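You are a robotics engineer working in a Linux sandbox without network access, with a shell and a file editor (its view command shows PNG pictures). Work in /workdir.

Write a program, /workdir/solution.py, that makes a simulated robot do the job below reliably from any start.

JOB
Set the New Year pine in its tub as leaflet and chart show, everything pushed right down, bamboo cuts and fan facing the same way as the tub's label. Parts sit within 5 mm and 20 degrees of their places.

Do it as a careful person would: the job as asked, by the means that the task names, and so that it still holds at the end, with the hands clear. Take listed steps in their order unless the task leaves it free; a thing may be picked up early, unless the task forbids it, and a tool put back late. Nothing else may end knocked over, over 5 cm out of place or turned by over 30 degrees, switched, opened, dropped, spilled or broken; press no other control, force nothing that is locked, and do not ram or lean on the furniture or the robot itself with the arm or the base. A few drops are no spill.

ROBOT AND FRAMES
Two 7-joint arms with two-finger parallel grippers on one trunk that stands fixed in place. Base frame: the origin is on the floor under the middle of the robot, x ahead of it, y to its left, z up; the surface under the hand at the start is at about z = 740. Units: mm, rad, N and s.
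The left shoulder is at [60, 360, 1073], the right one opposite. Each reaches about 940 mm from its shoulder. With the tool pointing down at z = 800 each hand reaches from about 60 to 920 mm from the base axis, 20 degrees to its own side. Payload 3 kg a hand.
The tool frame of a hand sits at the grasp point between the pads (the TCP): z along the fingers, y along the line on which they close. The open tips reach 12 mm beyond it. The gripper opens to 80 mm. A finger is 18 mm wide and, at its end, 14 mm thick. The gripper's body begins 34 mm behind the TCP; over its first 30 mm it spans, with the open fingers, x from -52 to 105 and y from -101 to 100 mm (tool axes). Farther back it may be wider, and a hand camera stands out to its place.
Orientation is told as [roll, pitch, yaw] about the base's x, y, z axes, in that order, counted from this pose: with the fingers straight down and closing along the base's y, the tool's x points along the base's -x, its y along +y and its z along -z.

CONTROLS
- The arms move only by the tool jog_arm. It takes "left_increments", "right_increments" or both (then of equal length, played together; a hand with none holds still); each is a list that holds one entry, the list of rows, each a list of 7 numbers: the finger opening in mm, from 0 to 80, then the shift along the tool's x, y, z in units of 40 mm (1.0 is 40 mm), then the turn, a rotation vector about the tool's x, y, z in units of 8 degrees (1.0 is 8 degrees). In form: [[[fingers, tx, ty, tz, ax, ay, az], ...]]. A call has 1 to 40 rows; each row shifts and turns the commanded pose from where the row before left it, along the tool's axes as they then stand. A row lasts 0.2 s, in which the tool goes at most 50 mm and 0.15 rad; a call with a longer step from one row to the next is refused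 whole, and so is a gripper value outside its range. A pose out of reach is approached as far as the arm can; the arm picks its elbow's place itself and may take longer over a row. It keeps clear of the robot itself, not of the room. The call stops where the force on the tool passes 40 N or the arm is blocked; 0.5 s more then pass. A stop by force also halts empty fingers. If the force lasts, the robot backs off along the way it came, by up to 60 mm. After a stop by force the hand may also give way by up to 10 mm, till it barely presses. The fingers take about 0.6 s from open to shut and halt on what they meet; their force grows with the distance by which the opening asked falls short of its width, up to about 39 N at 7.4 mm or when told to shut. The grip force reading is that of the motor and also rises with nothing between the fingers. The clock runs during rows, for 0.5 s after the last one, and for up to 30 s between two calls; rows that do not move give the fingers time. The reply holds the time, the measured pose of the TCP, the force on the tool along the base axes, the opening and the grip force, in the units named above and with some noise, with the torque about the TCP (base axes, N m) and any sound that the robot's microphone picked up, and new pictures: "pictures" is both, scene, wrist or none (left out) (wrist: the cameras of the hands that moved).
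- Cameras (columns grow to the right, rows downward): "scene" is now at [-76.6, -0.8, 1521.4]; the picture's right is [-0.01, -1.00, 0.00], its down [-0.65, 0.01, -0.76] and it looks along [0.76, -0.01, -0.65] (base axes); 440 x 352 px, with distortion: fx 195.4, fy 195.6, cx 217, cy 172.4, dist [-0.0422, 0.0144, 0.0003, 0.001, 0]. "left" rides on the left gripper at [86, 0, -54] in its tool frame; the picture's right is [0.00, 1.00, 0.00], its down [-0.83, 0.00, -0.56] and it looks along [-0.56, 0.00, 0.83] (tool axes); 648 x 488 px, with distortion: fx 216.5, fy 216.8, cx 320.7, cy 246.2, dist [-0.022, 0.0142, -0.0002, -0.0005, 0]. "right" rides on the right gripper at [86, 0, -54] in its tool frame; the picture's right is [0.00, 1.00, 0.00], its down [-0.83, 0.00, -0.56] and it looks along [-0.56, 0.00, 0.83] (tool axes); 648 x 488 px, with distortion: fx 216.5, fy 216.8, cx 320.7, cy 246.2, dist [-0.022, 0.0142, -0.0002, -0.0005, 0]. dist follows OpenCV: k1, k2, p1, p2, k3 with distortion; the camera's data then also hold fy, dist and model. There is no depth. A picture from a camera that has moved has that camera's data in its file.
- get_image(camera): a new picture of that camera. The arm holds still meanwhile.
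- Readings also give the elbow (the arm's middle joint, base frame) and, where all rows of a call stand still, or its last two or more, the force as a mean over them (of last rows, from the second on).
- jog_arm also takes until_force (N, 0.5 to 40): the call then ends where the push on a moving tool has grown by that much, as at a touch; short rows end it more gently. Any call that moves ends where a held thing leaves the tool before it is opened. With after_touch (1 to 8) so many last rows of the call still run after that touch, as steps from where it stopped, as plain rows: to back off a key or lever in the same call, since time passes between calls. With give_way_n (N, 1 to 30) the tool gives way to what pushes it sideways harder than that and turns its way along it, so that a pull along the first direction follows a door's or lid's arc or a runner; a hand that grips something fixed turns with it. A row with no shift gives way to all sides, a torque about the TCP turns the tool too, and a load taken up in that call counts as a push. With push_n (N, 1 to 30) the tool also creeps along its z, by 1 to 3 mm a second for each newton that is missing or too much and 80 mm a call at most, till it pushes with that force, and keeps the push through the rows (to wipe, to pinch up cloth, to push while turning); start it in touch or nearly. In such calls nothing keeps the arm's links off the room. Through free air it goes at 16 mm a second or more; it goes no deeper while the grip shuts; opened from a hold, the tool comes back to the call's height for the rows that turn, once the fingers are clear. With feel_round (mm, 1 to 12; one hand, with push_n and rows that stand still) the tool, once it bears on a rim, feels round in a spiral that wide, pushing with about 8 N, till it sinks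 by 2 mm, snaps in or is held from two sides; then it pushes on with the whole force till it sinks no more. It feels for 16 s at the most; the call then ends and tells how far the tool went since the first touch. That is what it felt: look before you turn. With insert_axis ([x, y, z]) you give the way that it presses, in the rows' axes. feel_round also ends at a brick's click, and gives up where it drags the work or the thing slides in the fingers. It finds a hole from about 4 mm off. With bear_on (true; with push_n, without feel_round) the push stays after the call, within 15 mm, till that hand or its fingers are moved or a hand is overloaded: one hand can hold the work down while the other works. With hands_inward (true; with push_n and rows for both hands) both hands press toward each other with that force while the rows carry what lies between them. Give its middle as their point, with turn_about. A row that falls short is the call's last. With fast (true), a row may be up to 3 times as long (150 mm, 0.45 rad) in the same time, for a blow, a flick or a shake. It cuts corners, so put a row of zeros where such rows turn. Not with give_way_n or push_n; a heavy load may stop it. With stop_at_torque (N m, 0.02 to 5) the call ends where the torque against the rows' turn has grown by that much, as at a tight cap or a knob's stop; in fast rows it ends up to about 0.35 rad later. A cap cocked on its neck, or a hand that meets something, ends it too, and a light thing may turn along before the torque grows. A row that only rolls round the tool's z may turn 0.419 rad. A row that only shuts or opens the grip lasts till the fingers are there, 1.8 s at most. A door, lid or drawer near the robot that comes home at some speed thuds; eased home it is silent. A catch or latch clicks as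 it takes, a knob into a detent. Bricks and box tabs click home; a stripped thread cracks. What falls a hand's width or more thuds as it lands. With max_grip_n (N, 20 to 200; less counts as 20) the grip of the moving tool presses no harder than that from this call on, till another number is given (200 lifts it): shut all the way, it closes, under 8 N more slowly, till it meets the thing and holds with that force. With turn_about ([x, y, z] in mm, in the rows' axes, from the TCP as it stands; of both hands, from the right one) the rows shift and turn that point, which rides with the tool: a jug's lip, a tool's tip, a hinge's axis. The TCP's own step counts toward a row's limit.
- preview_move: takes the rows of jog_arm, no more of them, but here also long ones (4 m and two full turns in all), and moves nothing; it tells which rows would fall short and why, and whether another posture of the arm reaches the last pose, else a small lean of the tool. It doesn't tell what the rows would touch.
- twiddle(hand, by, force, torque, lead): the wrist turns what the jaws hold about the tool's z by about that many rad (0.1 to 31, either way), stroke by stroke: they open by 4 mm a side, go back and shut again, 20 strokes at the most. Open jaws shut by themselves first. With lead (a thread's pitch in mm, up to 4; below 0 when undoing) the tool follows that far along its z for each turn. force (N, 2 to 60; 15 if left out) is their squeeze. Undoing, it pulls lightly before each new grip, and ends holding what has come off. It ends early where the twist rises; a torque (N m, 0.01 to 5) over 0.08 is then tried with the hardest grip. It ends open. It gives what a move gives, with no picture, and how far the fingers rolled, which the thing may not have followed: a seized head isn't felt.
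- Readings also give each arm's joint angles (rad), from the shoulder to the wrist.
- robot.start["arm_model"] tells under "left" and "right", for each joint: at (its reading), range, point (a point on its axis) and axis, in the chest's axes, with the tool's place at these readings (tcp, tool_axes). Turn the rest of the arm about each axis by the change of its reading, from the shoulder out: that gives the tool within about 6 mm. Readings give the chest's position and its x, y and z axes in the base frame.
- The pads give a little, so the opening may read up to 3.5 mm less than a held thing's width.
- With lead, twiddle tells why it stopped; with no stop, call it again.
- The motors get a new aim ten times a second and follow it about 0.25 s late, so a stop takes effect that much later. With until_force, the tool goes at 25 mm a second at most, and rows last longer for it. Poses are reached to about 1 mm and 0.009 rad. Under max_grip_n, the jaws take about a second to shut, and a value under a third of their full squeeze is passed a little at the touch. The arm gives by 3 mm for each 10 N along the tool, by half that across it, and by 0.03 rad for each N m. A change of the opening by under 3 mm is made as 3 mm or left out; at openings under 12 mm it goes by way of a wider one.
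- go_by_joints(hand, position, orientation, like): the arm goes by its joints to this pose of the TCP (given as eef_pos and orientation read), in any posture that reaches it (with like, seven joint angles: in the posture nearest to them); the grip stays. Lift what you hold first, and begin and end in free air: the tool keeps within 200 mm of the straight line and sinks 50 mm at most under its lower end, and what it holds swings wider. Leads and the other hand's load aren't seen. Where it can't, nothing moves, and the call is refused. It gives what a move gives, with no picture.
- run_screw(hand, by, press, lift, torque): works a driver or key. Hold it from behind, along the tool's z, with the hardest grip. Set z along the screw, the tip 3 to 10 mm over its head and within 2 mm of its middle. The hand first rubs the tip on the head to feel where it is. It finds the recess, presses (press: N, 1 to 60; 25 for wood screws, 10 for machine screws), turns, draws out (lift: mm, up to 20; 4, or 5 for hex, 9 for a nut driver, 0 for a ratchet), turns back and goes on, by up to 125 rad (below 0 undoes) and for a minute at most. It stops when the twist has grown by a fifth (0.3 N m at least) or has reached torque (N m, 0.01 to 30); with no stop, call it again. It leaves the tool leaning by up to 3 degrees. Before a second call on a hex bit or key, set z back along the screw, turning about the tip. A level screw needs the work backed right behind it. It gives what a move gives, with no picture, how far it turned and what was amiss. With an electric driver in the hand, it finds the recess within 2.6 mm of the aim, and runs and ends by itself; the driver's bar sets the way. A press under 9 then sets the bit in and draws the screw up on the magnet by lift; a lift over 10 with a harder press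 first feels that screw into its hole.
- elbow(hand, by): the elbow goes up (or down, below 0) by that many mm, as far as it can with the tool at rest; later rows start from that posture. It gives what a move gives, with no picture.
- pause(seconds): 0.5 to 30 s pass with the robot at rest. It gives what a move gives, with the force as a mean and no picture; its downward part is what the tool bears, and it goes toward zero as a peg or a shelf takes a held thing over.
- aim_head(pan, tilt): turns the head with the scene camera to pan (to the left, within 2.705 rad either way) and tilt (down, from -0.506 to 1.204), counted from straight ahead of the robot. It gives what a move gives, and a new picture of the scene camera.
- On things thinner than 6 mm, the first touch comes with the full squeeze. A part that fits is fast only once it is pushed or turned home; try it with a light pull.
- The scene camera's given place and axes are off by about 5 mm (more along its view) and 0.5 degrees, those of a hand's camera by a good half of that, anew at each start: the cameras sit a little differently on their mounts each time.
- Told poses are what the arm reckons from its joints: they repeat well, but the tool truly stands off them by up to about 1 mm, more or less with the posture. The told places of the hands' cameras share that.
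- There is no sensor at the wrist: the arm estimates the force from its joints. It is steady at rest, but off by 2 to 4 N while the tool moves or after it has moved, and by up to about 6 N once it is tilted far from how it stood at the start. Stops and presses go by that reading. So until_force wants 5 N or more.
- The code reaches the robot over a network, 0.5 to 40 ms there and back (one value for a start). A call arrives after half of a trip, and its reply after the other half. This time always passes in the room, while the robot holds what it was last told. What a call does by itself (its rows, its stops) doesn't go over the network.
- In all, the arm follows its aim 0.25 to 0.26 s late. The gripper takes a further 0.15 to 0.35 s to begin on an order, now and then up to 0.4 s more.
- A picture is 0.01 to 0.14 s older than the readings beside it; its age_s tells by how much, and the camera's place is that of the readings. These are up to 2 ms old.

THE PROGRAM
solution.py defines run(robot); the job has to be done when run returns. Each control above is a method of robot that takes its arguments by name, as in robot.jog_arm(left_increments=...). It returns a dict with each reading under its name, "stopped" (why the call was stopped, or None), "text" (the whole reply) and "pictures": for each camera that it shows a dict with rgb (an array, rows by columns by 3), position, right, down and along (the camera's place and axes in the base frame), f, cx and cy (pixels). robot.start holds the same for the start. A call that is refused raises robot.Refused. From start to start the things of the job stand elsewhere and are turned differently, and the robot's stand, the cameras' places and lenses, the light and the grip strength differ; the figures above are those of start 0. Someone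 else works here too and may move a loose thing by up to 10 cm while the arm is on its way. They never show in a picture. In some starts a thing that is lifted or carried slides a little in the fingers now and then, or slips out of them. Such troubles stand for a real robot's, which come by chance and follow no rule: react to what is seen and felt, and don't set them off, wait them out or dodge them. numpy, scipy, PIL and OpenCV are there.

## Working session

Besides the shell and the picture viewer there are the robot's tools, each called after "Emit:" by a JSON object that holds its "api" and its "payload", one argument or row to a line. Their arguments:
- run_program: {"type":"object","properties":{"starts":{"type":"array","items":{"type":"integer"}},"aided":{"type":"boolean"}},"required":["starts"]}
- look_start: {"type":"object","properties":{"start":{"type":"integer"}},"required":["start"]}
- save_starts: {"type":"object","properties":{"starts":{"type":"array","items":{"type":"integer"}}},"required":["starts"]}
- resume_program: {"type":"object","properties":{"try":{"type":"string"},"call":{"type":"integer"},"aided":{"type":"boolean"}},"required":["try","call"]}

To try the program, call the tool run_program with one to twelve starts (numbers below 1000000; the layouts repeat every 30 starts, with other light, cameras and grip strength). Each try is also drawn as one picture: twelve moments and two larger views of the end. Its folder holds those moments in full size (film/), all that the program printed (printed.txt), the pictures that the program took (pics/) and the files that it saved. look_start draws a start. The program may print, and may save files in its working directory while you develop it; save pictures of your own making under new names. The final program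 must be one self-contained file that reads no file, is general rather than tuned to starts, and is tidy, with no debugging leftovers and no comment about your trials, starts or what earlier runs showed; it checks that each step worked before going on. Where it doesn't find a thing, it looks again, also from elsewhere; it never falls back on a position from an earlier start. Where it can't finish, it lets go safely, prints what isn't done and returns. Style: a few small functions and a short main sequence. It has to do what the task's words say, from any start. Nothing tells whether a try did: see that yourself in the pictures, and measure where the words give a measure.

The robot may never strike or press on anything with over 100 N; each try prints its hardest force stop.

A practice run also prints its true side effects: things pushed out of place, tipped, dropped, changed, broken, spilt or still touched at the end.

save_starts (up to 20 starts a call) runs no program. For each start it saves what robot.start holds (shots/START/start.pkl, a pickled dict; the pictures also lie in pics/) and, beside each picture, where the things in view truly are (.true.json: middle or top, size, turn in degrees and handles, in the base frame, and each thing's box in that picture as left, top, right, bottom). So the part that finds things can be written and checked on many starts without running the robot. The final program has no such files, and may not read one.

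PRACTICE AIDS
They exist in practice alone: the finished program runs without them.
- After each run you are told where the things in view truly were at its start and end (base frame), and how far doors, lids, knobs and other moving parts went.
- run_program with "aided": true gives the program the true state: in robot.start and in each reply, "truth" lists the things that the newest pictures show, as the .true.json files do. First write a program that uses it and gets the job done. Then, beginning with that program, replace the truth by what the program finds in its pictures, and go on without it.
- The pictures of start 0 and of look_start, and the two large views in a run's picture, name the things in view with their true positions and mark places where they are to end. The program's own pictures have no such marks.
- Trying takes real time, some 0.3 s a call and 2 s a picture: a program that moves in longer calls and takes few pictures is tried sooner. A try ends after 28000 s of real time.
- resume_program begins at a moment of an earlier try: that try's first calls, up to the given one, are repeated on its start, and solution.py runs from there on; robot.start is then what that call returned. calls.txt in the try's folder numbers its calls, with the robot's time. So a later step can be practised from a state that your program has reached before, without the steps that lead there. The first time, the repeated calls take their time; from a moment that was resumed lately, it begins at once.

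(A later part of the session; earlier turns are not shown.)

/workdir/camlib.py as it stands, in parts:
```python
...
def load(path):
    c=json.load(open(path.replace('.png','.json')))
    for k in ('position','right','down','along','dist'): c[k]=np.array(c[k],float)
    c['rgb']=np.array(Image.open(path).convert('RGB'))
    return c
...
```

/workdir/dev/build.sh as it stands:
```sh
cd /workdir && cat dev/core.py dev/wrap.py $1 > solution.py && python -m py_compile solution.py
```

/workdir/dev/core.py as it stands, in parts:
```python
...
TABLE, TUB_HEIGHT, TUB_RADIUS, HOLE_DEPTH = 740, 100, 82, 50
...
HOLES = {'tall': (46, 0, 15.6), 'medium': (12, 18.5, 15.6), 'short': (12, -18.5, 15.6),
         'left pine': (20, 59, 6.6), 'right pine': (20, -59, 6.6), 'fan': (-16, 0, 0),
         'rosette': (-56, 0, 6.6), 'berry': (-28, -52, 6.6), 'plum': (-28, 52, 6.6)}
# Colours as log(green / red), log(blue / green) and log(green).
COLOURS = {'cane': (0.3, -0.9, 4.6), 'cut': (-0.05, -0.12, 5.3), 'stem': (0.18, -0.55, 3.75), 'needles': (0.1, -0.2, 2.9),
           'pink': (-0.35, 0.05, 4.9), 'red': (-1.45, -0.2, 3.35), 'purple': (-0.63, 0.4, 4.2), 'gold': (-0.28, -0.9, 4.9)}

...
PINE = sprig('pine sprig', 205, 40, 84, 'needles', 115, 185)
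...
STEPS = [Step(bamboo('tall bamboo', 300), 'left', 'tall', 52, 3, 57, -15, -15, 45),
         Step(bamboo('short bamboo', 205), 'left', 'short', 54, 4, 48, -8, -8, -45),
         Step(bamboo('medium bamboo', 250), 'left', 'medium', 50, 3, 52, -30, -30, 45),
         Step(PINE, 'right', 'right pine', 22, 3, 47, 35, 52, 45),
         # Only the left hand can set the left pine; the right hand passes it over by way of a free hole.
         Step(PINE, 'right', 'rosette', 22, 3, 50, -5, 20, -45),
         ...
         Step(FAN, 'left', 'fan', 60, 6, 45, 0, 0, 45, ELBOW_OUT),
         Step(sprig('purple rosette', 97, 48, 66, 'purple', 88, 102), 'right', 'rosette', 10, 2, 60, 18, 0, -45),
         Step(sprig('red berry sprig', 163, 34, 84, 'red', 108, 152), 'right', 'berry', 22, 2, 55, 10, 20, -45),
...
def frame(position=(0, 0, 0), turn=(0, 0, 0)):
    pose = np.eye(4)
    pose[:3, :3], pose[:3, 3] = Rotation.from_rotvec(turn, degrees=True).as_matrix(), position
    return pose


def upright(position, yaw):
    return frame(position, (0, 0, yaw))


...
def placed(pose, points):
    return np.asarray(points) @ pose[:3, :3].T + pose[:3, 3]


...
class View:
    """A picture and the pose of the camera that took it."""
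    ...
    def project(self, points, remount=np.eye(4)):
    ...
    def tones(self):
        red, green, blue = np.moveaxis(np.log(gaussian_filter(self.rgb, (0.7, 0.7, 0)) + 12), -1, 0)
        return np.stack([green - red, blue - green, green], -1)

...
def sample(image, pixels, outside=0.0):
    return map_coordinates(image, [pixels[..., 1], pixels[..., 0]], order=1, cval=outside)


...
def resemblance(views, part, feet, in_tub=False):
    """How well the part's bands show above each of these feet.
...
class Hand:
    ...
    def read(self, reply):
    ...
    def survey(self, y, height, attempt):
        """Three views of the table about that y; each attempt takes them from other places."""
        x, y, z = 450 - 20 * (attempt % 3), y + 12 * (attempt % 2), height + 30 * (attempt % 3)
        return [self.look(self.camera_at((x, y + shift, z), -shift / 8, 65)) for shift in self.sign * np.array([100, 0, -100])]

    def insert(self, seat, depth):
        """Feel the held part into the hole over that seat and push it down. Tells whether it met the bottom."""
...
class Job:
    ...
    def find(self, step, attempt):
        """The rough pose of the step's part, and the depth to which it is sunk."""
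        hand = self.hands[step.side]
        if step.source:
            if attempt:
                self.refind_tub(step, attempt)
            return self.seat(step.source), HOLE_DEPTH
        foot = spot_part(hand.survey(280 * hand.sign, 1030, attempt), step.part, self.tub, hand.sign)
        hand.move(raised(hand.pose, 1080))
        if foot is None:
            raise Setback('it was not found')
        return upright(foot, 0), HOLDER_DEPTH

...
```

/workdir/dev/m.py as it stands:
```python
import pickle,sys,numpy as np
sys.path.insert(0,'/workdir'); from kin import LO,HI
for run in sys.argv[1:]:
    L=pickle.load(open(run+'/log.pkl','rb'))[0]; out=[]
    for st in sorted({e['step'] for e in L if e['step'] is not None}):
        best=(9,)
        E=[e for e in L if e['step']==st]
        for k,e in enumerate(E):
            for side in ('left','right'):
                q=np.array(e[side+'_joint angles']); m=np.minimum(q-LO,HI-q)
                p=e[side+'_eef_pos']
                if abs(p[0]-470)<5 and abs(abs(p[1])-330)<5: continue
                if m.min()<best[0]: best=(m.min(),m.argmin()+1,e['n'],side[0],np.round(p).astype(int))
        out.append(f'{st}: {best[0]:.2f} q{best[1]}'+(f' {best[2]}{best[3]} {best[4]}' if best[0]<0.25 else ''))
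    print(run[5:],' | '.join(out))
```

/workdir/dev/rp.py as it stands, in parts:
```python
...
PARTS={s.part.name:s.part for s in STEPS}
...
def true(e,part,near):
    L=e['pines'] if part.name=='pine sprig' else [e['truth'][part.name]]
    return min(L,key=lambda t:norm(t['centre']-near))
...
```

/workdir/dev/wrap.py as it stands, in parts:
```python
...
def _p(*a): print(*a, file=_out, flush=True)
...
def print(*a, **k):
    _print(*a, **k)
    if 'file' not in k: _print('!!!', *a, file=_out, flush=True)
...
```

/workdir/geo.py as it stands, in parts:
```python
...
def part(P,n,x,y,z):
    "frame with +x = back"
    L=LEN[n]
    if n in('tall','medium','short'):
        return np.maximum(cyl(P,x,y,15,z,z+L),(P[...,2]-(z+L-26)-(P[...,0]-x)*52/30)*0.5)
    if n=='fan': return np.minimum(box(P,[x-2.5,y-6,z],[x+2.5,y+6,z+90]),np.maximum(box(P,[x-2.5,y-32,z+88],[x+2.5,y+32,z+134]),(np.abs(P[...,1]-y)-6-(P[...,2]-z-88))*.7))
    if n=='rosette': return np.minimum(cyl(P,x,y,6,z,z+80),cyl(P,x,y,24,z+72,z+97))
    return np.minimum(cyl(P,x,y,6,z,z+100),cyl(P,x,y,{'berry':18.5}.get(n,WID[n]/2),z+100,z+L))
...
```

View /workdir/v.png

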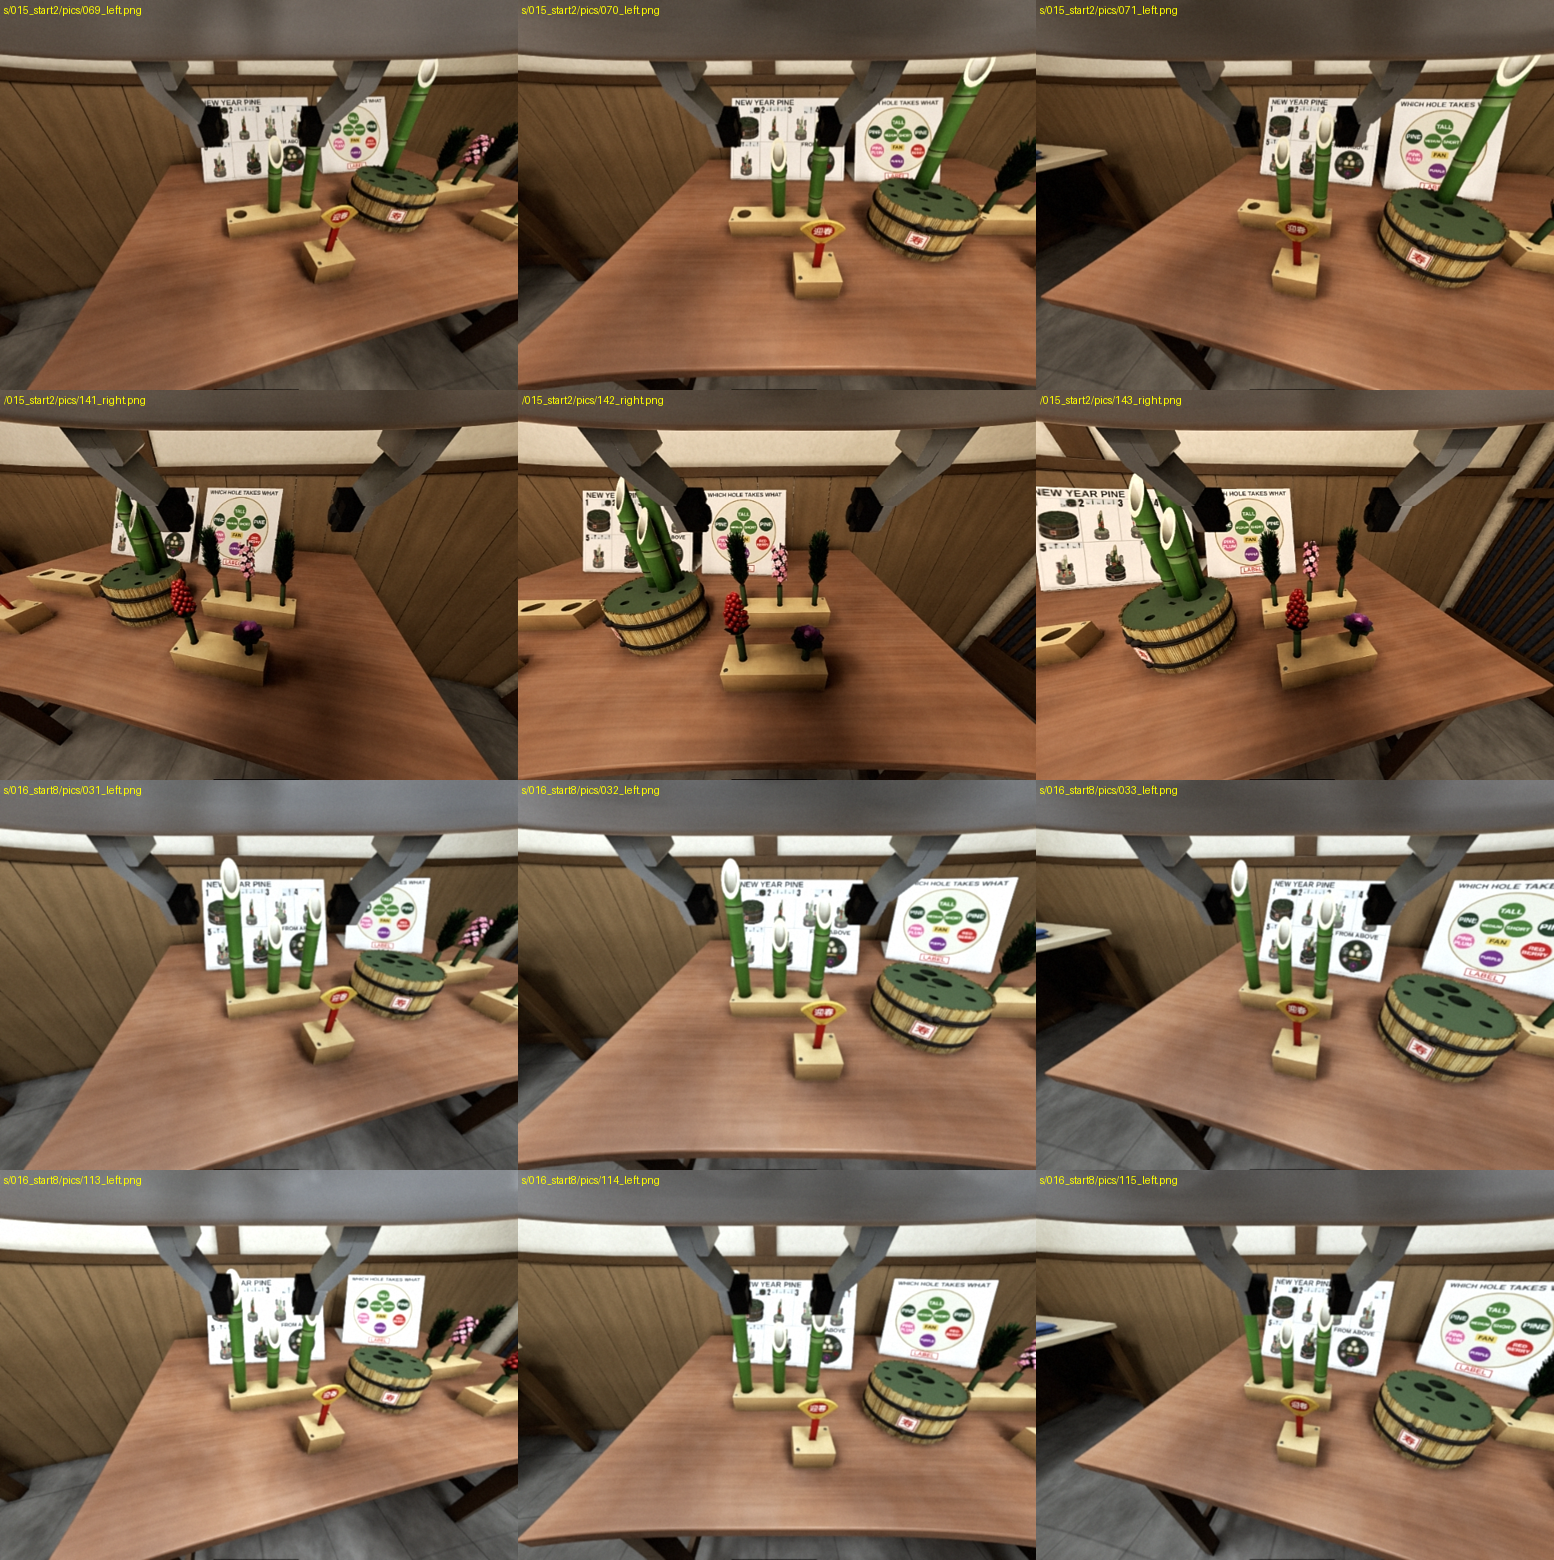

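```bash
cd /workdir/dev && cat > p5.py <<'E'
from rp import *
import collections,itertools
S=pickle.load(open('surveys.pkl','rb')); C=[]
View.tones=(lambda f:lambda s:s._t if s.__dict__.get('_t') is not None else s.__dict__.__setitem__('_t',f(s)) or s._t)(View.tones)
seen=set()
for run,n,W,sign,items,tub in S:
    f=dict(items).get('purple rosette')
    if f is None or run.split('_')[1] in seen: continue
    seen.add(run.split('_')[1])
    C.append(([View(dict(rgb=np.array(Image.open(f).convert('RGB')),f=fo[0],fy=fo[1],cx=c[0],cy=c[1],dist=d),p) for f,p,fo,c,d in W],f))
for y in (0,6,12,18,24):
  for z in (80,86,92,98,104):
    A=np.array([[sample(w.tones()[...,k],w.project(f+[[0,y,z],[0,-y,z]])) for k in range(3)] for V,f in C for w in V]).transpose(0,2,1).reshape(-1,3)
    print(y,z,np.median(A,0),A.std(0))
for y in (3,10):
  for z in (38,44,50,56):
    A=np.array([[sample(w.tones()[...,k],w.project(f+[[0,y,z],[0,-y,z]])) for k in range(3)] for V,f in C for w in V]).transpose(0,2,1).reshape(-1,3)
    print(y,z,np.median(A,0),A.std(0))
P=PARTS['purple rosette']
for col in [(-0.63,0.4,4.2),(-0.68,0.45,3.8),(-0.7,0.5,3.5)]:
  for b in [(88,102,24),(86,98,24),(86,98,18),(88,100,20)]:
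    COLOURS['purple']=col
    print(col,b,np.array([resemblance(V,P._replace(bands=[('purple',*b)]),f[None])[0] for V,f in C]))
for col in [(0.18,-0.55,3.75),(0.16,-0.45,3.4),(0.1,-0.2,2.9)]:
    COLOURS['stem']=col; print(col,np.array([resemblance(V,P._replace(bands=P.bands[:1]),f[None])[0] for V,f in C]))
E
python p5.py
```

```text
0 80 [-0.5   0.25  2.61] [0.14 0.12 0.1 ]
0 86 [-0.68  0.41  3.77] [0.1  0.04 0.41]
0 92 [-0.55  0.33  4.5 ] [0.08 0.06 0.29]
0 98 [-0.78  0.5   4.17] [0.08 0.09 0.35]
0 104 [-0.62  0.37  4.18] [0.11 0.14 0.32]
6 80 [-0.39  0.24  2.61] [0.24 0.18 0.09]
6 86 [-0.69  0.45  2.75] [0.15 0.15 0.53]
6 92 [-0.83  0.55  3.65] [0.1  0.1  0.37]
6 98 [-0.82  0.57  4.01] [0.15 0.13 0.52]
6 104 [-0.55  0.28  4.26] [0.17 0.28 0.46]
12 80 [-0.43  0.31  2.71] [0.32 0.26 0.15]
12 86 [-0.75  0.59  2.76] [0.3  0.24 0.29]
12 92 [-0.92  0.69  2.94] [0.23 0.21 0.44]
12 98 [-0.69  0.37  3.76] [0.22 0.31 0.57]
12 104 [-0.41 -0.23  4.2 ] [0.17 0.38 0.38]
18 80 [-0.36  0.28  3.02] [0.31 0.37 0.25]
18 86 [-0.47  0.31  2.92] [0.17 0.18 0.45]
18 92 [-0.47 -0.01  3.44] [0.12 0.3  0.65]
18 98 [-0.42 -0.24  4.03] [0.15 0.39 0.52]
18 104 [-0.36 -0.39  4.3 ] [0.08 0.24 0.27]
24 80 [-0.39 -0.35  4.04] [0.13 0.26 0.33]
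24 86 [-0.37 -0.33  4.26] [0.06 0.08 0.29]
24 92 [-0.4  -0.37  4.4 ] [0.11 0.05 0.29]
24 98 [-0.41 -0.36  4.29] [0.14 0.12 0.28]
24 104 [-0.36 -0.45  4.31] [0.05 0.14 0.21]
3 38 [ 0.07 -0.43  3.12] [0.09 0.19 0.34]
3 44 [ 0.11 -0.53  3.24] [0.1  0.17 0.34]
3 50 [ 0.12 -0.51  3.33] [0.1  0.17 0.35]
3 56 [ 0.13 -0.39  3.2 ] [0.1  0.17 0.37]
10 38 [-0.27 -0.5   4.41] [0.05 0.09 0.41]
10 44 [-0.28 -0.51  4.17] [0.05 0.08 0.4 ]
10 50 [-0.25 -0.5   4.13] [0.04 0.05 0.3 ]
10 56 [-0.2  -0.45  3.95] [0.13 0.1  0.51]
(-0.63, 0.4, 4.2) (88, 102, 24) [0.31 0.23 0.18 0.2  0.25]
(-0.63, 0.4, 4.2) (86, 98, 24) [0.23 0.21 0.13 0.19 0.2 ]
(-0.63, 0.4, 4.2) (86, 98, 18) [0.13 0.12 0.07 0.12 0.13]
(-0.63, 0.4, 4.2) (88, 100, 20) [0.24 0.22 0.14 0.21 0.22]
(-0.68, 0.45, 3.8) (88, 102, 24) [0.39 0.31 0.28 0.28 0.36]
(-0.68, 0.45, 3.8) (86, 98, 24) [0.38 0.34 0.26 0.32 0.37]
(-0.68, 0.45, 3.8) (86, 98, 18) [0.25 0.23 0.18 0.22 0.26]
(-0.68, 0.45, 3.8) (88, 100, 20) [0.34 0.33 0.26 0.3  0.34]
(-0.7, 0.5, 3.5) (88, 102, 24) [0.43 0.37 0.35 0.34 0.42]
(-0.7, 0.5, 3.5) (86, 98, 24) [0.49 0.45 0.37 0.41 0.48]
(-0.7, 0.5, 3.5) (86, 98, 18) [0.34 0.32 0.28 0.3  0.36]
(-0.7, 0.5, 3.5) (88, 100, 20) [0.4  0.39 0.34 0.36 0.4 ]
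(0.18, -0.55, 3.75) [0.66 0.42 0.29 0.32 0.51]
(0.16, -0.45, 3.4) [0.6  0.51 0.51 0.53 0.56]
(0.1, -0.2, 2.9) [0.18 0.36 0.59 0.54 0.32]
```

```bash
cd /workdir/dev && python - <<'E'
s=open('core.py').read()
s=s.replace("'purple', 88, 102)","'purple', 86, 100)").replace("'stem': (0.18, -0.55, 3.75)","'stem': (0.17, -0.5, 3.6)").replace("'purple': (-0.63, 0.4, 4.2)","'purple': (-0.72, 0.5, 3.5)")
s=s.replace("hand.survey(280 * hand.sign, 1030, attempt)","hand.survey(280 * hand.sign, TABLE + step.part.length + 165, attempt)")
s=s.replace("-shift / 8, 65)) for shift","-shift / 8, 60)) for shift")
open('core.py','w').write(s)
E
python mock.py "range(10)" | cut -c1-150; cd .. && sh dev/build.sh && echo built
```

```text
0 [0.25 0.25 0.25 0.25 0.25 0.25 0.25 0.25 0.25 0.25 0.25 0.25] ((np.float64(0.25), 'q4', 'measure.look', 'r'), (692, -48, -35)) ((np.float64(0.25), '
1 [0.16 0.16 0.17 0.17 0.25 0.25 0.25 0.25 0.25 0.25 0.25 0.25] ((np.float64(0.16), 'q7', 'aim.look', 'l'), (692, -48, 35)) ((np.float64(0.17), 'q7', 
2 [0.25 0.25 0.25 0.25 0.25 0.25 0.25 0.25 0.25 0.25 0.25 0.25] ((np.float64(0.25), 'q4', 'measure.look', 'r'), (692, -48, -35)) ((np.float64(0.25), '
3 [0.03 0.17 0.25 0.25 0.25 0.25 0.25 0.25 0.25 0.25 0.25 0.25] ((np.float64(0.03), 'q1', 'insert.feel', 'r'), (770, -48, 0)) ((np.float64(0.25), 'q4'
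4 [0.25 0.25 0.25 0.25 0.25 0.25 0.25 0.25 0.25 0.25 0.25 0.25] ((np.float64(0.25), 'q4', 'measure.look', 'l'), (692, -48, -35)) ((np.float64(0.25), '
5 [0.25 0.25 0.25 0.25 0.25 0.25 0.25 0.25 0.25 0.25 0.25 0.25] ((np.float64(0.25), 'q4', 'measure.look', 'r'), (692, -48, -35)) ((np.float64(0.25), '
6 [-0.11 -0.11 -0.1  -0.1   0.04  0.04  0.04  0.04  0.04  0.04  0.04  0.04] ((np.float64(-0.11), 'q7', 'aim.look', 'l'), (692, 45, 35)) ((np.float64(-
7 [0.14 0.14 0.14 0.14 0.14 0.14 0.14 0.14 0.14 0.14 0.14 0.14] ((np.float64(0.14), 'q7', 'measure.look', 'r'), (692, -48, -35)) ((np.float64(0.14), '
8 [-0.65 -0.6  -0.6  -0.55 -0.41 -0.41 -0.41 -0.41 -0.41 -0.41 -0.41 -0.41] ((np.float64(-0.65), 'q3', 'let_go', 'r'), (692, 45, -35)) ((np.float64(-0
9 [-0.37  0.25  0.25  0.25  0.25  0.25  0.25  0.25  0.25  0.25  0.25  0.25] ((np.float64(-0.37), 'q4', 'let_go', 'r'), (770, 45, -35)) ((np.float64(0.
built
```

```bash
cd /workdir && python - <<'E'
import json,glob
for k in range(20):
    f=glob.glob(f'shots/{k}/**/*scene.true.json',recursive=True)[0]; T=json.load(open(f))
    T=T if isinstance(T,list) else T.get('things',T)
    t=[t for t in T if t['name']=='straw tub'][0]; print(k,t['centre'][:2],t['yaw']+90,end=' | ')
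E
echo
```

```text
0 [756.0, -9.0] 21.0 | 1 [700.0, 25.0] 1.0 | 2 [755.0, -22.0] -31.0 | 3 [739.0, -30.0] 11.0 | 4 [757.0, 31.0] 10.0 | 5 [701.0, 27.0] 34.0 | 6 [724.0, -18.0] 31.0 | 7 [695.0, -21.0] -8.0 | 8 [736.0, -19.0] -33.0 | 9 [768.0, -19.0] 30.0 | 10 [770.0, -3.0] -30.0 | 11 [735.0, -50.0] 15.0 | 12 [760.0, -3.0] -6.0 | 13 [717.0, -18.0] -11.0 | 14 [703.0, -1.0] 5.0 | 15 [695.0, -20.0] 14.0 | 16 [705.0, 13.0] 13.0 | 17 [766.0, -25.0] 27.0 | 18 [725.0, 38.0] -4.0 | 19 [721.0, 15.0] -26.0 | 
```

Emit:
{"api": "run_program", "payload": {
  "starts": [2,5,9,19],
  "aided": true
}}

```text
start 2: the program ran to its end; ended at 665 s after 301 calls; force stops 0; side effects: none; picture: runs/019_start2/film.png
truly, at the start (base frame, mm): straw tub middle [755.0, -22.0, 790.0], turned -121.0 degrees; tall bamboo middle [770.0, 360.0, 898.0], turned -90.0 degrees; medium bamboo middle [770.0, 200.0, 873.0], turned -90.0 degrees; short bamboo middle [770.0, 280.0, 850.0], turned -90.0 degrees; pine sprig middle [772.0, -199.0, 851.0], turned -90.0 degrees; pine sprig middle [770.0, -358.0, 851.0], turned -90.0 degrees; gold fan middle [629.0, 220.0, 815.0], turned -90.0 degrees; plum blossom sprig middle [770.0, -280.0, 839.0], turned -90.0 degrees; red berry sprig middle [630.0, -220.0, 829.0], turned -90.0 degrees; purple rosette middle [630.0, -320.0, 796.0], turned -90.0 degrees
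truly, at the end (base frame, mm): straw tub middle [755.0, -22.0, 790.0], turned -121.0 degrees; tall bamboo middle [796.0, -45.0, 940.0], turned -123.0 degrees; medium bamboo middle [775.0, -12.0, 915.0], turned -117.0 degrees; short bamboo middle [756.0, -45.0, 892.0], turned -118.0 degrees; pine sprig middle [742.0, -84.0, 892.0], turned -104.0 degrees; pine sprig middle [802.0, 17.0, 892.0], turned -115.0 degrees; gold fan middle [742.0, -15.0, 857.0], turned -120.0 degrees; plum blossom sprig middle [759.0, 35.0, 882.0], turned -113.0 degrees; red berry sprig middle [704.0, -53.0, 871.0], turned -111.0 degrees; purple rosette middle [708.0, 7.0, 838.0], turned -138.0 degrees
The New Year pine is set up.

start 5: the program ran to its end; ended at 660 s after 301 calls; force stops 0; side effects: none; picture: runs/019_start5/film.png
truly, at the start (base frame, mm): straw tub middle [701.0, 27.0, 790.0], turned -56.0 degrees; tall bamboo middle [770.0, 360.0, 898.0], turned -90.0 degrees; medium bamboo middle [770.0, 200.0, 873.0], turned -90.0 degrees; short bamboo middle [770.0, 280.0, 850.0], turned -90.0 degrees; pine sprig middle [772.0, -199.0, 851.0], turned -90.0 degrees; pine sprig middle [770.0, -358.0, 851.0], turned -90.0 degrees; gold fan middle [629.0, 220.0, 815.0], turned -90.0 degrees; plum blossom sprig middle [770.0, -280.0, 839.0], turned -90.0 degrees; red berry sprig middle [630.0, -220.0, 829.0], turned -90.0 degrees; purple rosette middle [630.0, -320.0, 796.0], turned -90.0 degrees
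truly, at the end (base frame, mm): straw tub middle [701.0, 27.0, 790.0], turned -56.0 degrees; tall bamboo middle [738.0, 53.0, 940.0], turned -56.0 degrees; medium bamboo middle [701.0, 49.0, 915.0], turned -56.0 degrees; short bamboo middle [720.0, 19.0, 892.0], turned -56.0 degrees; pine sprig middle [751.0, -11.0, 892.0], turned -40.0 degrees; pine sprig middle [687.0, 88.0, 893.0], turned -60.0 degrees; gold fan middle [688.0, 19.0, 857.0], turned -56.0 degrees; plum blossom sprig middle [647.0, 55.0, 881.0], turned -52.0 degrees; red berry sprig middle [706.0, -32.0, 871.0], turned -47.0 degrees; purple rosette middle [654.0, -4.0, 838.0], turned -74.0 degrees
The New Year pine is set up.

start 9: the program ran to its end; ended at 670 s after 307 calls; force stops 0; side effects: none; picture: runs/019_start9/film.png
truly, at the start (base frame, mm): straw tub middle [768.0, -19.0, 790.0], turned -60.0 degrees; tall bamboo middle [770.0, 360.0, 898.0], turned -90.0 degrees; medium bamboo middle [770.0, 200.0, 873.0], turned -90.0 degrees; short bamboo middle [770.0, 280.0, 850.0], turned -90.0 degrees; pine sprig middle [772.0, -199.0, 851.0], turned -90.0 degrees; pine sprig middle [770.0, -358.0, 851.0], turned -90.0 degrees; gold fan middle [629.0, 220.0, 815.0], turned -90.0 degrees; plum blossom sprig middle [770.0, -280.0, 839.0], turned -90.0 degrees; red berry sprig middle [630.0, -220.0, 829.0], turned -90.0 degrees; purple rosette middle [630.0, -320.0, 796.0], turned -90.0 degrees
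truly, at the end (base frame, mm): straw tub middle [768.0, -19.0, 790.0], turned -60.0 degrees; tall bamboo middle [808.0, 4.0, 940.0], turned -60.0 degrees; medium bamboo middle [768.0, 3.0, 915.0], turned -59.0 degrees; short bamboo middle [787.0, -29.0, 892.0], turned -60.0 degrees; pine sprig middle [814.0, -63.0, 893.0], turned -44.0 degrees; pine sprig middle [756.0, 45.0, 893.0], turned -67.0 degrees; gold fan middle [753.0, -27.0, 857.0], turned -60.0 degrees; plum blossom sprig middle [718.0, 13.0, 881.0], turned -61.0 degrees; red berry sprig middle [768.0, -78.0, 872.0], turned -50.0 degrees; purple rosette middle [719.0, -47.0, 838.0], turned -78.0 degrees
The New Year pine is set up.

start 19: the program ran to its end; ended at 660 s after 301 calls; force stops 0; side effects: none; picture: runs/019_start19/film.png
truly, at the start (base frame, mm): straw tub middle [721.0, 15.0, 790.0], turned -116.0 degrees; tall bamboo middle [770.0, 360.0, 898.0], turned -90.0 degrees; medium bamboo middle [770.0, 200.0, 873.0], turned -90.0 degrees; short bamboo middle [770.0, 280.0, 850.0], turned -90.0 degrees; pine sprig middle [772.0, -198.0, 851.0], turned -90.0 degrees; pine sprig middle [770.0, -358.0, 851.0], turned -90.0 degrees; gold fan middle [629.0, 220.0, 815.0], turned -90.0 degrees; plum blossom sprig middle [770.0, -280.0, 839.0], turned -90.0 degrees; red berry sprig middle [630.0, -220.0, 829.0], turned -90.0 degrees; purple rosette middle [630.0, -320.0, 796.0], turned -90.0 degrees
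truly, at the end (base frame, mm): straw tub middle [721.0, 15.0, 790.0], turned -116.0 degrees; tall bamboo middle [762.0, -5.0, 940.0], turned -117.0 degrees; medium bamboo middle [740.0, 27.0, 915.0], turned -116.0 degrees; short bamboo middle [723.0, -7.0, 892.0], turned -118.0 degrees; pine sprig middle [716.0, -47.0, 893.0], turned -100.0 degrees; pine sprig middle [762.0, 57.0, 893.0], turned -123.0 degrees; gold fan middle [706.0, 23.0, 857.0], turned -116.0 degrees; plum blossom sprig middle [720.0, 72.0, 882.0], turned -109.0 degrees; red berry sprig middle [671.0, -21.0, 872.0], turned -107.0 degrees; purple rosette middle [670.0, 40.0, 838.0], turned -134.0 degrees
The New Year pine is set up.
```

```bash
cd /workdir && for s in 2 5 9 19; do echo "#### $s"; grep -E "END|!!!|STOP|SHORT|REFUSED|REFIND|SOUND" runs/019_start$s/dev.txt | cut -c1-170; grep resemblance runs/019_start$s/dev.txt | awk '{printf "%s:%s ", $1,$3}'; echo; done; python dev/m.py runs/019_*
```

```text
#### 2
    END [1.57 0.69 0.  ] tilt 0 yaw -2.0 [790.0, 1090.0] tub [755.0, -22.0] -31.0
    END [ 0.24 -0.96 -0.5 ] tilt 0 yaw 3.0 [790.0, 995.0] tub [755.0, -22.0] -31.0
    END [0.19 0.32 0.  ] tilt 0 yaw 4.0 [790.0, 1040.0] tub [755.0, -22.0] -31.0
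    END [ 0.24 -1.13 -0.5 ] tilt 0 yaw 17.0 [790.0, 995.0] tub [755.0, -22.0] -31.0
    END [-1.   -0.84 -0.5 ] tilt 0 yaw 37.0 [790.0, 995.0] tub [755.0, -22.0] -31.0
    END [-0.53 -1.27 -0.5 ] tilt 0 yaw 6.0 [790.0, 995.0] tub [755.0, -22.0] -31.0
    END [ 0.71 -1.24  0.  ] tilt 0 yaw 1.0 [790.0, 924.0] tub [755.0, -22.0] -31.0
    END [ 1.    0.16 -0.5 ] tilt 0 yaw -17.0 [790.0, 887.0] tub [755.0, -22.0] -31.0
    END [-0.22 -0.85 -0.5 ] tilt 0 yaw 10.0 [790.0, 953.0] tub [755.0, -22.0] -31.0
    END [ 1.22 -1.99  0.5 ] tilt 2 yaw 8.0 [789.0, 974.0] tub [755.0, -22.0] -31.0
!!! The New Year pine is set up.
25:0.82 47:0.76 52:0.85 66:0.73 75:0.82 80:0.82 94:0.79 103:0.70 108:0.59 122:0.55 131:0.76 136:0.60 150:0.53 159:0.62 176:0.75 185:0.79 190:0.48 206:0.75 215:0.88 220:0.42 234:0.52 243:0.54 248:0.55 262:0.50 271:0.57 276:0.45 290:0.54 299:0.58 
#### 5
    END [-1.14  0.28  0.  ] tilt 0 yaw 0.0 [790.0, 1090.0] tub [701.0, 27.0] 34.0
    END [-1.29  0.63 -0.5 ] tilt 0 yaw 0.0 [790.0, 995.0] tub [701.0, 27.0] 34.0
    END [ 0.4  -0.05  0.  ] tilt 0 yaw 0.0 [790.0, 1040.0] tub [701.0, 27.0] 34.0
    END [ 0.43 -0.27 -0.5 ] tilt 0 yaw 16.0 [790.0, 995.0] tub [701.0, 27.0] 34.0
    147 SHORT left [ 2.1 -1.8  1.6] [ 470.  330. 1120.] [0.585, -0.675, -0.639, 2.58, 0.23, 0.916, -1.326]
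    END [-0.57  2.31  0.5 ] tilt 2 yaw 30.0 [789.0, 996.0] tub [701.0, 27.0] 34.0
    END [2.41 0.9  0.5 ] tilt 2 yaw -4.0 [789.0, 996.0] tub [701.0, 27.0] 34.0
    END [0.26 0.95 0.  ] tilt 1 yaw -1.0 [790.0, 924.0] tub [701.0, 27.0] 34.0
    END [-0.57  0.31 -0.5 ] tilt 0 yaw -18.0 [790.0, 887.0] tub [701.0, 27.0] 34.0
    END [-0.86 -0.23 -0.5 ] tilt 0 yaw 9.0 [790.0, 953.0] tub [701.0, 27.0] 34.0
    END [-1.71  0.55 -0.5 ] tilt 0 yaw 4.0 [790.0, 973.0] tub [701.0, 27.0] 34.0
!!! The New Year pine is set up.
25:0.82 47:0.79 52:0.84 66:0.79 75:0.78 80:0.82 94:0.77 103:0.81 108:0.66 122:0.84 131:0.82 136:0.66 150:0.85 159:0.82 176:0.73 185:0.61 190:0.50 206:0.78 215:0.95 220:0.48 234:0.85 243:0.40 248:0.58 262:0.85 271:0.54 276:0.49 290:0.85 299:0.47 
#### 9
    END [0.16 0.   0.  ] tilt 0 yaw 0.0 [790.0, 1090.0] tub [768.0, -19.0] 30.0
    END [-0.64  0.02 -0.5 ] tilt 0 yaw 0.0 [790.0, 995.0] tub [768.0, -19.0] 30.0
    END [-1.14 -0.02  0.  ] tilt 0 yaw 1.0 [790.0, 1040.0] tub [768.0, -19.0] 30.0
    125 SHORT left [ 0.3 -2.4  2.3] [ 470.  330. 1120.] [0.581, -0.684, -0.635, 2.585, 0.229, 0.915, -1.323]
    END [-0.82 -2.9   0.5 ] tilt 2 yaw 16.0 [789.0, 996.0] tub [768.0, -19.0] 30.0
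    END [ 0.5  0.  -0.5] tilt 0 yaw 25.0 [790.0, 995.0] tub [768.0, -19.0] 30.0
    170 SHORT left [-3.37 -1.45  0.14] [ 626.87  -53.25 1063.66] [-1.241, -1.117, 1.656, 1.88, 0.981, 0.63, 0.258]
    END [0.18 2.9  0.5 ] tilt 2 yaw -7.0 [789.0, 996.0] tub [768.0, -19.0] 30.0
    END [-1.14  0.    0.  ] tilt 1 yaw 0.0 [790.0, 924.0] tub [768.0, -19.0] 30.0
    END [-0.5  0.  -0.5] tilt 0 yaw -18.0 [790.0, 887.0] tub [768.0, -19.0] 30.0
    265 SHORT left [ 2.7 -1.   1.6] [ 470.  330. 1120.] [0.583, -0.675, -0.642, 2.581, 0.237, 0.911, -1.337]
    END [-0.75  1.03  0.5 ] tilt 1 yaw 10.0 [790.0, 953.0] tub [768.0, -19.0] 30.0
    END [ 0.25  0.97 -0.5 ] tilt 0 yaw -1.0 [790.0, 973.0] tub [768.0, -19.0] 30.0
!!! The New Year pine is set up.
25:0.82 53:0.69 58:0.83 72:0.74 81:0.76 86:0.79 100:0.74 109:0.80 114:0.72 128:0.75 137:0.75 142:0.71 156:0.77 165:0.76 182:0.64 191:0.87 196:0.52 212:0.63 221:0.69 226:0.44 240:0.75 249:0.45 254:0.58 268:0.71 277:0.49 282:0.52 296:0.76 305:0.52 
#### 19
    END [-0.34  0.17  0.  ] tilt 0 yaw -1.0 [790.0, 1090.0] tub [721.0, 15.0] -26.0
    END [-0.68 -0.11 -0.5 ] tilt 0 yaw -2.0 [790.0, 995.0] tub [721.0, 15.0] -26.0
    END [0.1  0.63 0.  ] tilt 0 yaw 0.0 [790.0, 1040.0] tub [721.0, 15.0] -26.0
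    END [ 2.89 -0.2   0.5 ] tilt 3 yaw 16.0 [789.0, 996.0] tub [721.0, 15.0] -26.0
    END [-0.67 -0.55 -0.5 ] tilt 0 yaw 25.0 [790.0, 995.0] tub [721.0, 15.0] -26.0
    END [-2.84 -2.26  0.5 ] tilt 2 yaw -7.0 [789.0, 996.0] tub [721.0, 15.0] -26.0
    END [-0.62  0.99  0.  ] tilt 1 yaw 0.0 [790.0, 924.0] tub [721.0, 15.0] -26.0
    END [-0.67  0.45 -0.5 ] tilt 0 yaw -18.0 [790.0, 887.0] tub [721.0, 15.0] -26.0
    END [-2.04 -1.54  0.5 ] tilt 2 yaw 9.0 [789.0, 954.0] tub [721.0, 15.0] -26.0
    END [ 1.37 -2.01  0.5 ] tilt 2 yaw 7.0 [789.0, 974.0] tub [721.0, 15.0] -26.0
!!! The New Year pine is set up.
25:0.78 47:0.78 52:0.82 66:0.75 75:0.80 80:0.78 94:0.76 103:0.77 108:0.59 122:0.39 131:0.41 136:0.58 150:0.36 159:0.54 176:0.75 185:0.62 190:0.52 206:0.74 215:0.70 220:0.52 234:0.40 243:0.44 248:0.55 262:0.39 271:0.38 276:0.47 290:0.38 299:0.59 
019_start19 0: 0.54 q4 | 1: 0.33 q6 | 2: 0.53 q4 | 3: 0.44 q4 | 4: 0.40 q7 | 5: 0.60 q6 | 6: 0.12 q7 195l [548 168 911] | 7: 0.16 q7 229r [ 542 -150  857] | 8: 0.09 q3 256r [ 628 -220  932] | 9: 0.41 q4
019_start2 0: 0.54 q4 | 1: 0.33 q6 | 2: 0.52 q4 | 3: 0.44 q4 | 4: 0.44 q4 | 5: 0.66 q4 | 6: 0.12 q7 195l [548 167 912] | 7: 0.15 q7 230r [ 542 -150  855] | 8: 0.10 q3 256r [ 626 -219  930] | 9: 0.40 q4
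019_start5 0: 0.54 q4 | 1: 0.22 q7 71l [716  17 940] | 2: 0.54 q4 | 3: 0.46 q4 | 4: 0.46 q4 | 5: 0.52 q2 | 6: 0.03 q7 211l [682  15 866] | 7: 0.17 q7 229r [ 544 -151  861] | 8: 0.09 q3 256r [ 629 -221  933] | 9: 0.42 q4
019_start9 0: 0.54 q4 | 1: 0.34 q6 | 2: 0.52 q4 | 3: 0.43 q4 | 4: 0.43 q4 | 5: 0.50 q2 | 6: 0.12 q7 201l [549 167 912] | 7: 0.14 q7 236r [ 544 -149  856] | 8: 0.06 q3 262r [ 628 -220  932] | 9: 0.40 q4
```

View /workdir/runs/019_start2/film.png

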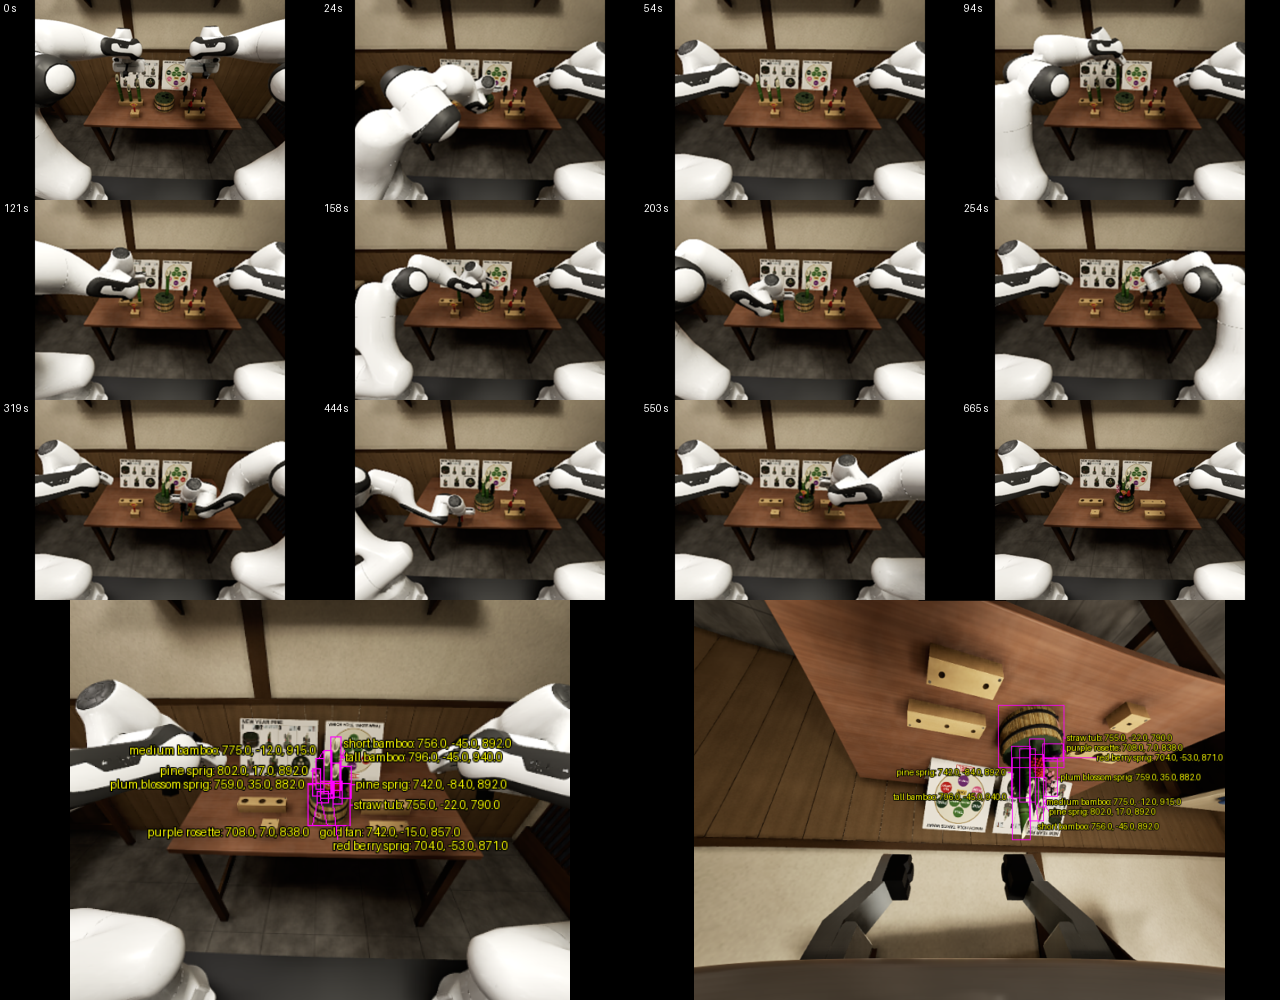

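```bash
cd /workdir && cp dev/core.py dev/core_v4b.py && cp dev/core.py solution_ok.py && cat > dev/x3.py <<'E'
_rng = np.random.default_rng(int(time.time()))
_deliver = Job.deliver
def _fake(self, step):
    a, r, w = _rng.uniform(0, 6.28), _rng.choice([8, 15, 30, 60, 100]), _rng.uniform(-25, 25)
    _p('    FAKE', round(np.degrees(a)), r, round(w))
    self.tub = frame((r * np.cos(a), r * np.sin(a), 0)) @ self.tub @ upright((0, 0, 0), w)
    return _deliver(self, step)
Job.deliver = _fake
E
sh dev/build.sh dev/x3.py; python - <<'E'
import pickle,glob,numpy as np,sys
sys.path.insert(0,'dev'); from core import *
R={}
for run in sorted(glob.glob('runs/01[01359]_*')):
    try: L=pickle.load(open(run+'/log.pkl','rb'))
    except Exception: continue
    L=L[0] if isinstance(L,tuple) else L
    T=[e['truth'] for e in L if e.get('truth')]
    last={}; pines=[]
    for tr in T:
        for t in tr: last[t['name']]=t
        p=[t for t in tr if t['name']=='pine sprig']; pines=p if len(p)==2 else pines
    t=last['straw tub']; tub=upright((*t['centre'][:2],790),t['yaw']+90); out=[]
    for s in STEPS:
        if s.hole=='rosette' and s.part is PINE: continue
        seat=placed(tub,(*HOLES[s.hole][:2],s.part.length/2))
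        q=min(pines if s.part is PINE else [last[s.part.name]],key=lambda q:norm(q['centre']-seat)); d=norm(q['centre']-seat)
        out.append(f"{d:.1f}/{q['tilt']}" if d<20 else '-')
    print(run[5:],*out)
E
```

```text
010_start1 0.8/0 0.7/0 0.7/0 4.2/3 1.3/0 0.3/0 0.5/0 3.2/2 2.7/2
010_start2 0.5/0 1.3/0 0.4/0 5.3/3 2.4/1 - - - -
010_start3 0.8/0 0.6/0 - - - - - - -
010_start4 1.3/0 0.5/0 0.9/0 5.1/3 0.9/0 0.8/0 0.9/0 0.7/0 2.4/2
011_start10 1.0/0 0.5/0 0.4/0 4.3/3 4.0/3 1.0/1 1.2/0 0.6/0 1.1/0
011_start11 1.4/0 1.0/0 1.3/0 4.1/3 1.0/0 0.5/0 1.2/0 0.8/0 2.1/2
011_start12 0.8/0 0.8/0 0.9/0 2.2/1 1.1/0 1.3/1 0.6/0 0.6/0 1.0/0
011_start13 0.6/0 1.0/0 0.4/0 3.6/3 - - - - -
011_start14 0.8/0 0.8/0 0.6/0 1.5/0 2.5/2 0.6/0 1.6/0 1.9/0 1.0/0
011_start5 0.3/0 1.4/0 0.6/0 3.8/3 1.2/0 0.7/0 1.7/0 1.0/0 2.4/2
011_start6 0.8/0 1.0/0 1.0/0 4.3/3 0.9/0 1.4/1 1.1/0 0.5/0 2.3/2
011_start7 0.7/0 0.6/0 0.6/0 3.3/3 3.7/2 1.2/1 1.6/0 0.6/0 0.8/0
011_start8 1.1/0 1.2/0 1.0/0 4.1/3 1.9/2 2.0/2 0.7/0 2.5/2 1.9/1
011_start9 0.8/0 1.2/0 1.1/0 2.1/0 3.2/2 1.0/0 1.6/0 1.3/0 1.3/0
013_start1 0.8/0 0.9/0 0.4/0 3.3/2 2.1/2 1.6/1 2.0/0 1.1/0 0.7/0
015_start10 1.0/0 0.5/0 0.4/0 5.2/3 1.0/0 - - - -
015_start2 0.9/0 1.1/0 0.4/0 1.3/0 0.8/0 - - - -
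019_start19 0.4/0 0.8/0 0.6/0 2.9/3 3.7/2 1.2/1 0.9/0 2.6/2 2.5/2
019_start2 1.7/0 1.1/0 0.4/0 1.3/0 1.5/0 1.4/0 1.1/0 1.0/0 2.4/2
019_start5 1.2/0 1.5/0 0.4/0 0.7/0 2.6/2 1.0/1 0.8/0 1.0/0 1.9/0
019_start9 0.2/0 0.8/0 1.1/0 3.1/2 3.0/2 1.1/1 0.7/0 1.8/0 1.1/0
```

Emit:
{"api": "run_program", "payload": {
  "starts": [31,48],
  "aided": true
}}

```text
start 31: the program ran to its end; ended at 901 s after 398 calls; force stops 0; side effects: none; picture: runs/020_start31/film.png
truly, at the start (base frame, mm): straw tub middle [700.0, 25.0, 790.0], turned -89.0 degrees; tall bamboo middle [770.0, 360.0, 898.0], turned -90.0 degrees; medium bamboo middle [770.0, 200.0, 873.0], turned -90.0 degrees; short bamboo middle [770.0, 280.0, 850.0], turned -90.0 degrees; pine sprig middle [772.0, -199.0, 851.0], turned -90.0 degrees; pine sprig middle [770.0, -358.0, 851.0], turned -90.0 degrees; gold fan middle [629.0, 220.0, 815.0], turned -90.0 degrees; plum blossom sprig middle [770.0, -280.0, 839.0], turned -90.0 degrees; red berry sprig middle [630.0, -220.0, 829.0], turned -90.0 degrees; purple rosette middle [630.0, -320.0, 796.0], turned -90.0 degrees
truly, at the end (base frame, mm): straw tub middle [700.0, 25.0, 790.0], turned -89.0 degrees; tall bamboo middle [747.0, 26.0, 940.0], turned -91.0 degrees; medium bamboo middle [712.0, 44.0, 915.0], turned -91.0 degrees; short bamboo middle [712.0, 7.0, 892.0], turned -91.0 degrees; pine sprig middle [721.0, -33.0, 892.0], turned -74.0 degrees; pine sprig middle [719.0, 84.0, 892.0], turned -97.0 degrees; gold fan middle [684.0, 25.0, 857.0], turned -91.0 degrees; plum blossom sprig middle [674.0, 78.0, 882.0], turned -84.0 degrees; red berry sprig middle [675.0, -29.0, 872.0], turned -71.0 degrees; purple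 rosette middle [645.0, 25.0, 838.0], turned -109.0 degrees
The New Year pine is set up.

start 48: the program ran to its end; ended at 1134 s after 507 calls; force stops 0; side effects: none; picture: runs/020_start48/film.png
truly, at the start (base frame, mm): straw tub middle [725.0, 38.0, 790.0], turned -94.0 degrees; tall bamboo middle [770.0, 360.0, 898.0], turned -90.0 degrees; medium bamboo middle [770.0, 200.0, 873.0], turned -90.0 degrees; short bamboo middle [770.0, 280.0, 850.0], turned -90.0 degrees; pine sprig middle [772.0, -199.0, 851.0], turned -90.0 degrees; pine sprig middle [770.0, -358.0, 851.0], turned -90.0 degrees; gold fan middle [629.0, 220.0, 815.0], turned -90.0 degrees; plum blossom sprig middle [770.0, -280.0, 839.0], turned -90.0 degrees; red berry sprig middle [630.0, -220.0, 829.0], turned -90.0 degrees; purple rosette middle [630.0, -320.0, 796.0], turned -90.0 degrees
truly, at the end (base frame, mm): straw tub middle [725.0, 38.0, 790.0], turned -94.0 degrees; tall bamboo middle [771.0, 35.0, 940.0], turned -94.0 degrees; medium bamboo middle [738.0, 56.0, 915.0], turned -91.0 degrees; short bamboo middle [736.0, 19.0, 892.0], turned -91.0 degrees; pine sprig middle [744.0, -20.0, 893.0], turned -80.0 degrees; pine sprig middle [748.0, 96.0, 892.0], turned -102.0 degrees; gold fan middle [709.0, 39.0, 857.0], turned -94.0 degrees; plum blossom sprig middle [699.0, 91.0, 882.0], turned -96.0 degrees; red berry sprig middle [696.0, -13.0, 872.0], turned -85.0 degrees; purple rosette middle [669.0, 42.0, 838.0], turned -110.0 degrees
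The medium bamboo needs another try: it slipped out of the fingers.
The New Year pine is set up.
```

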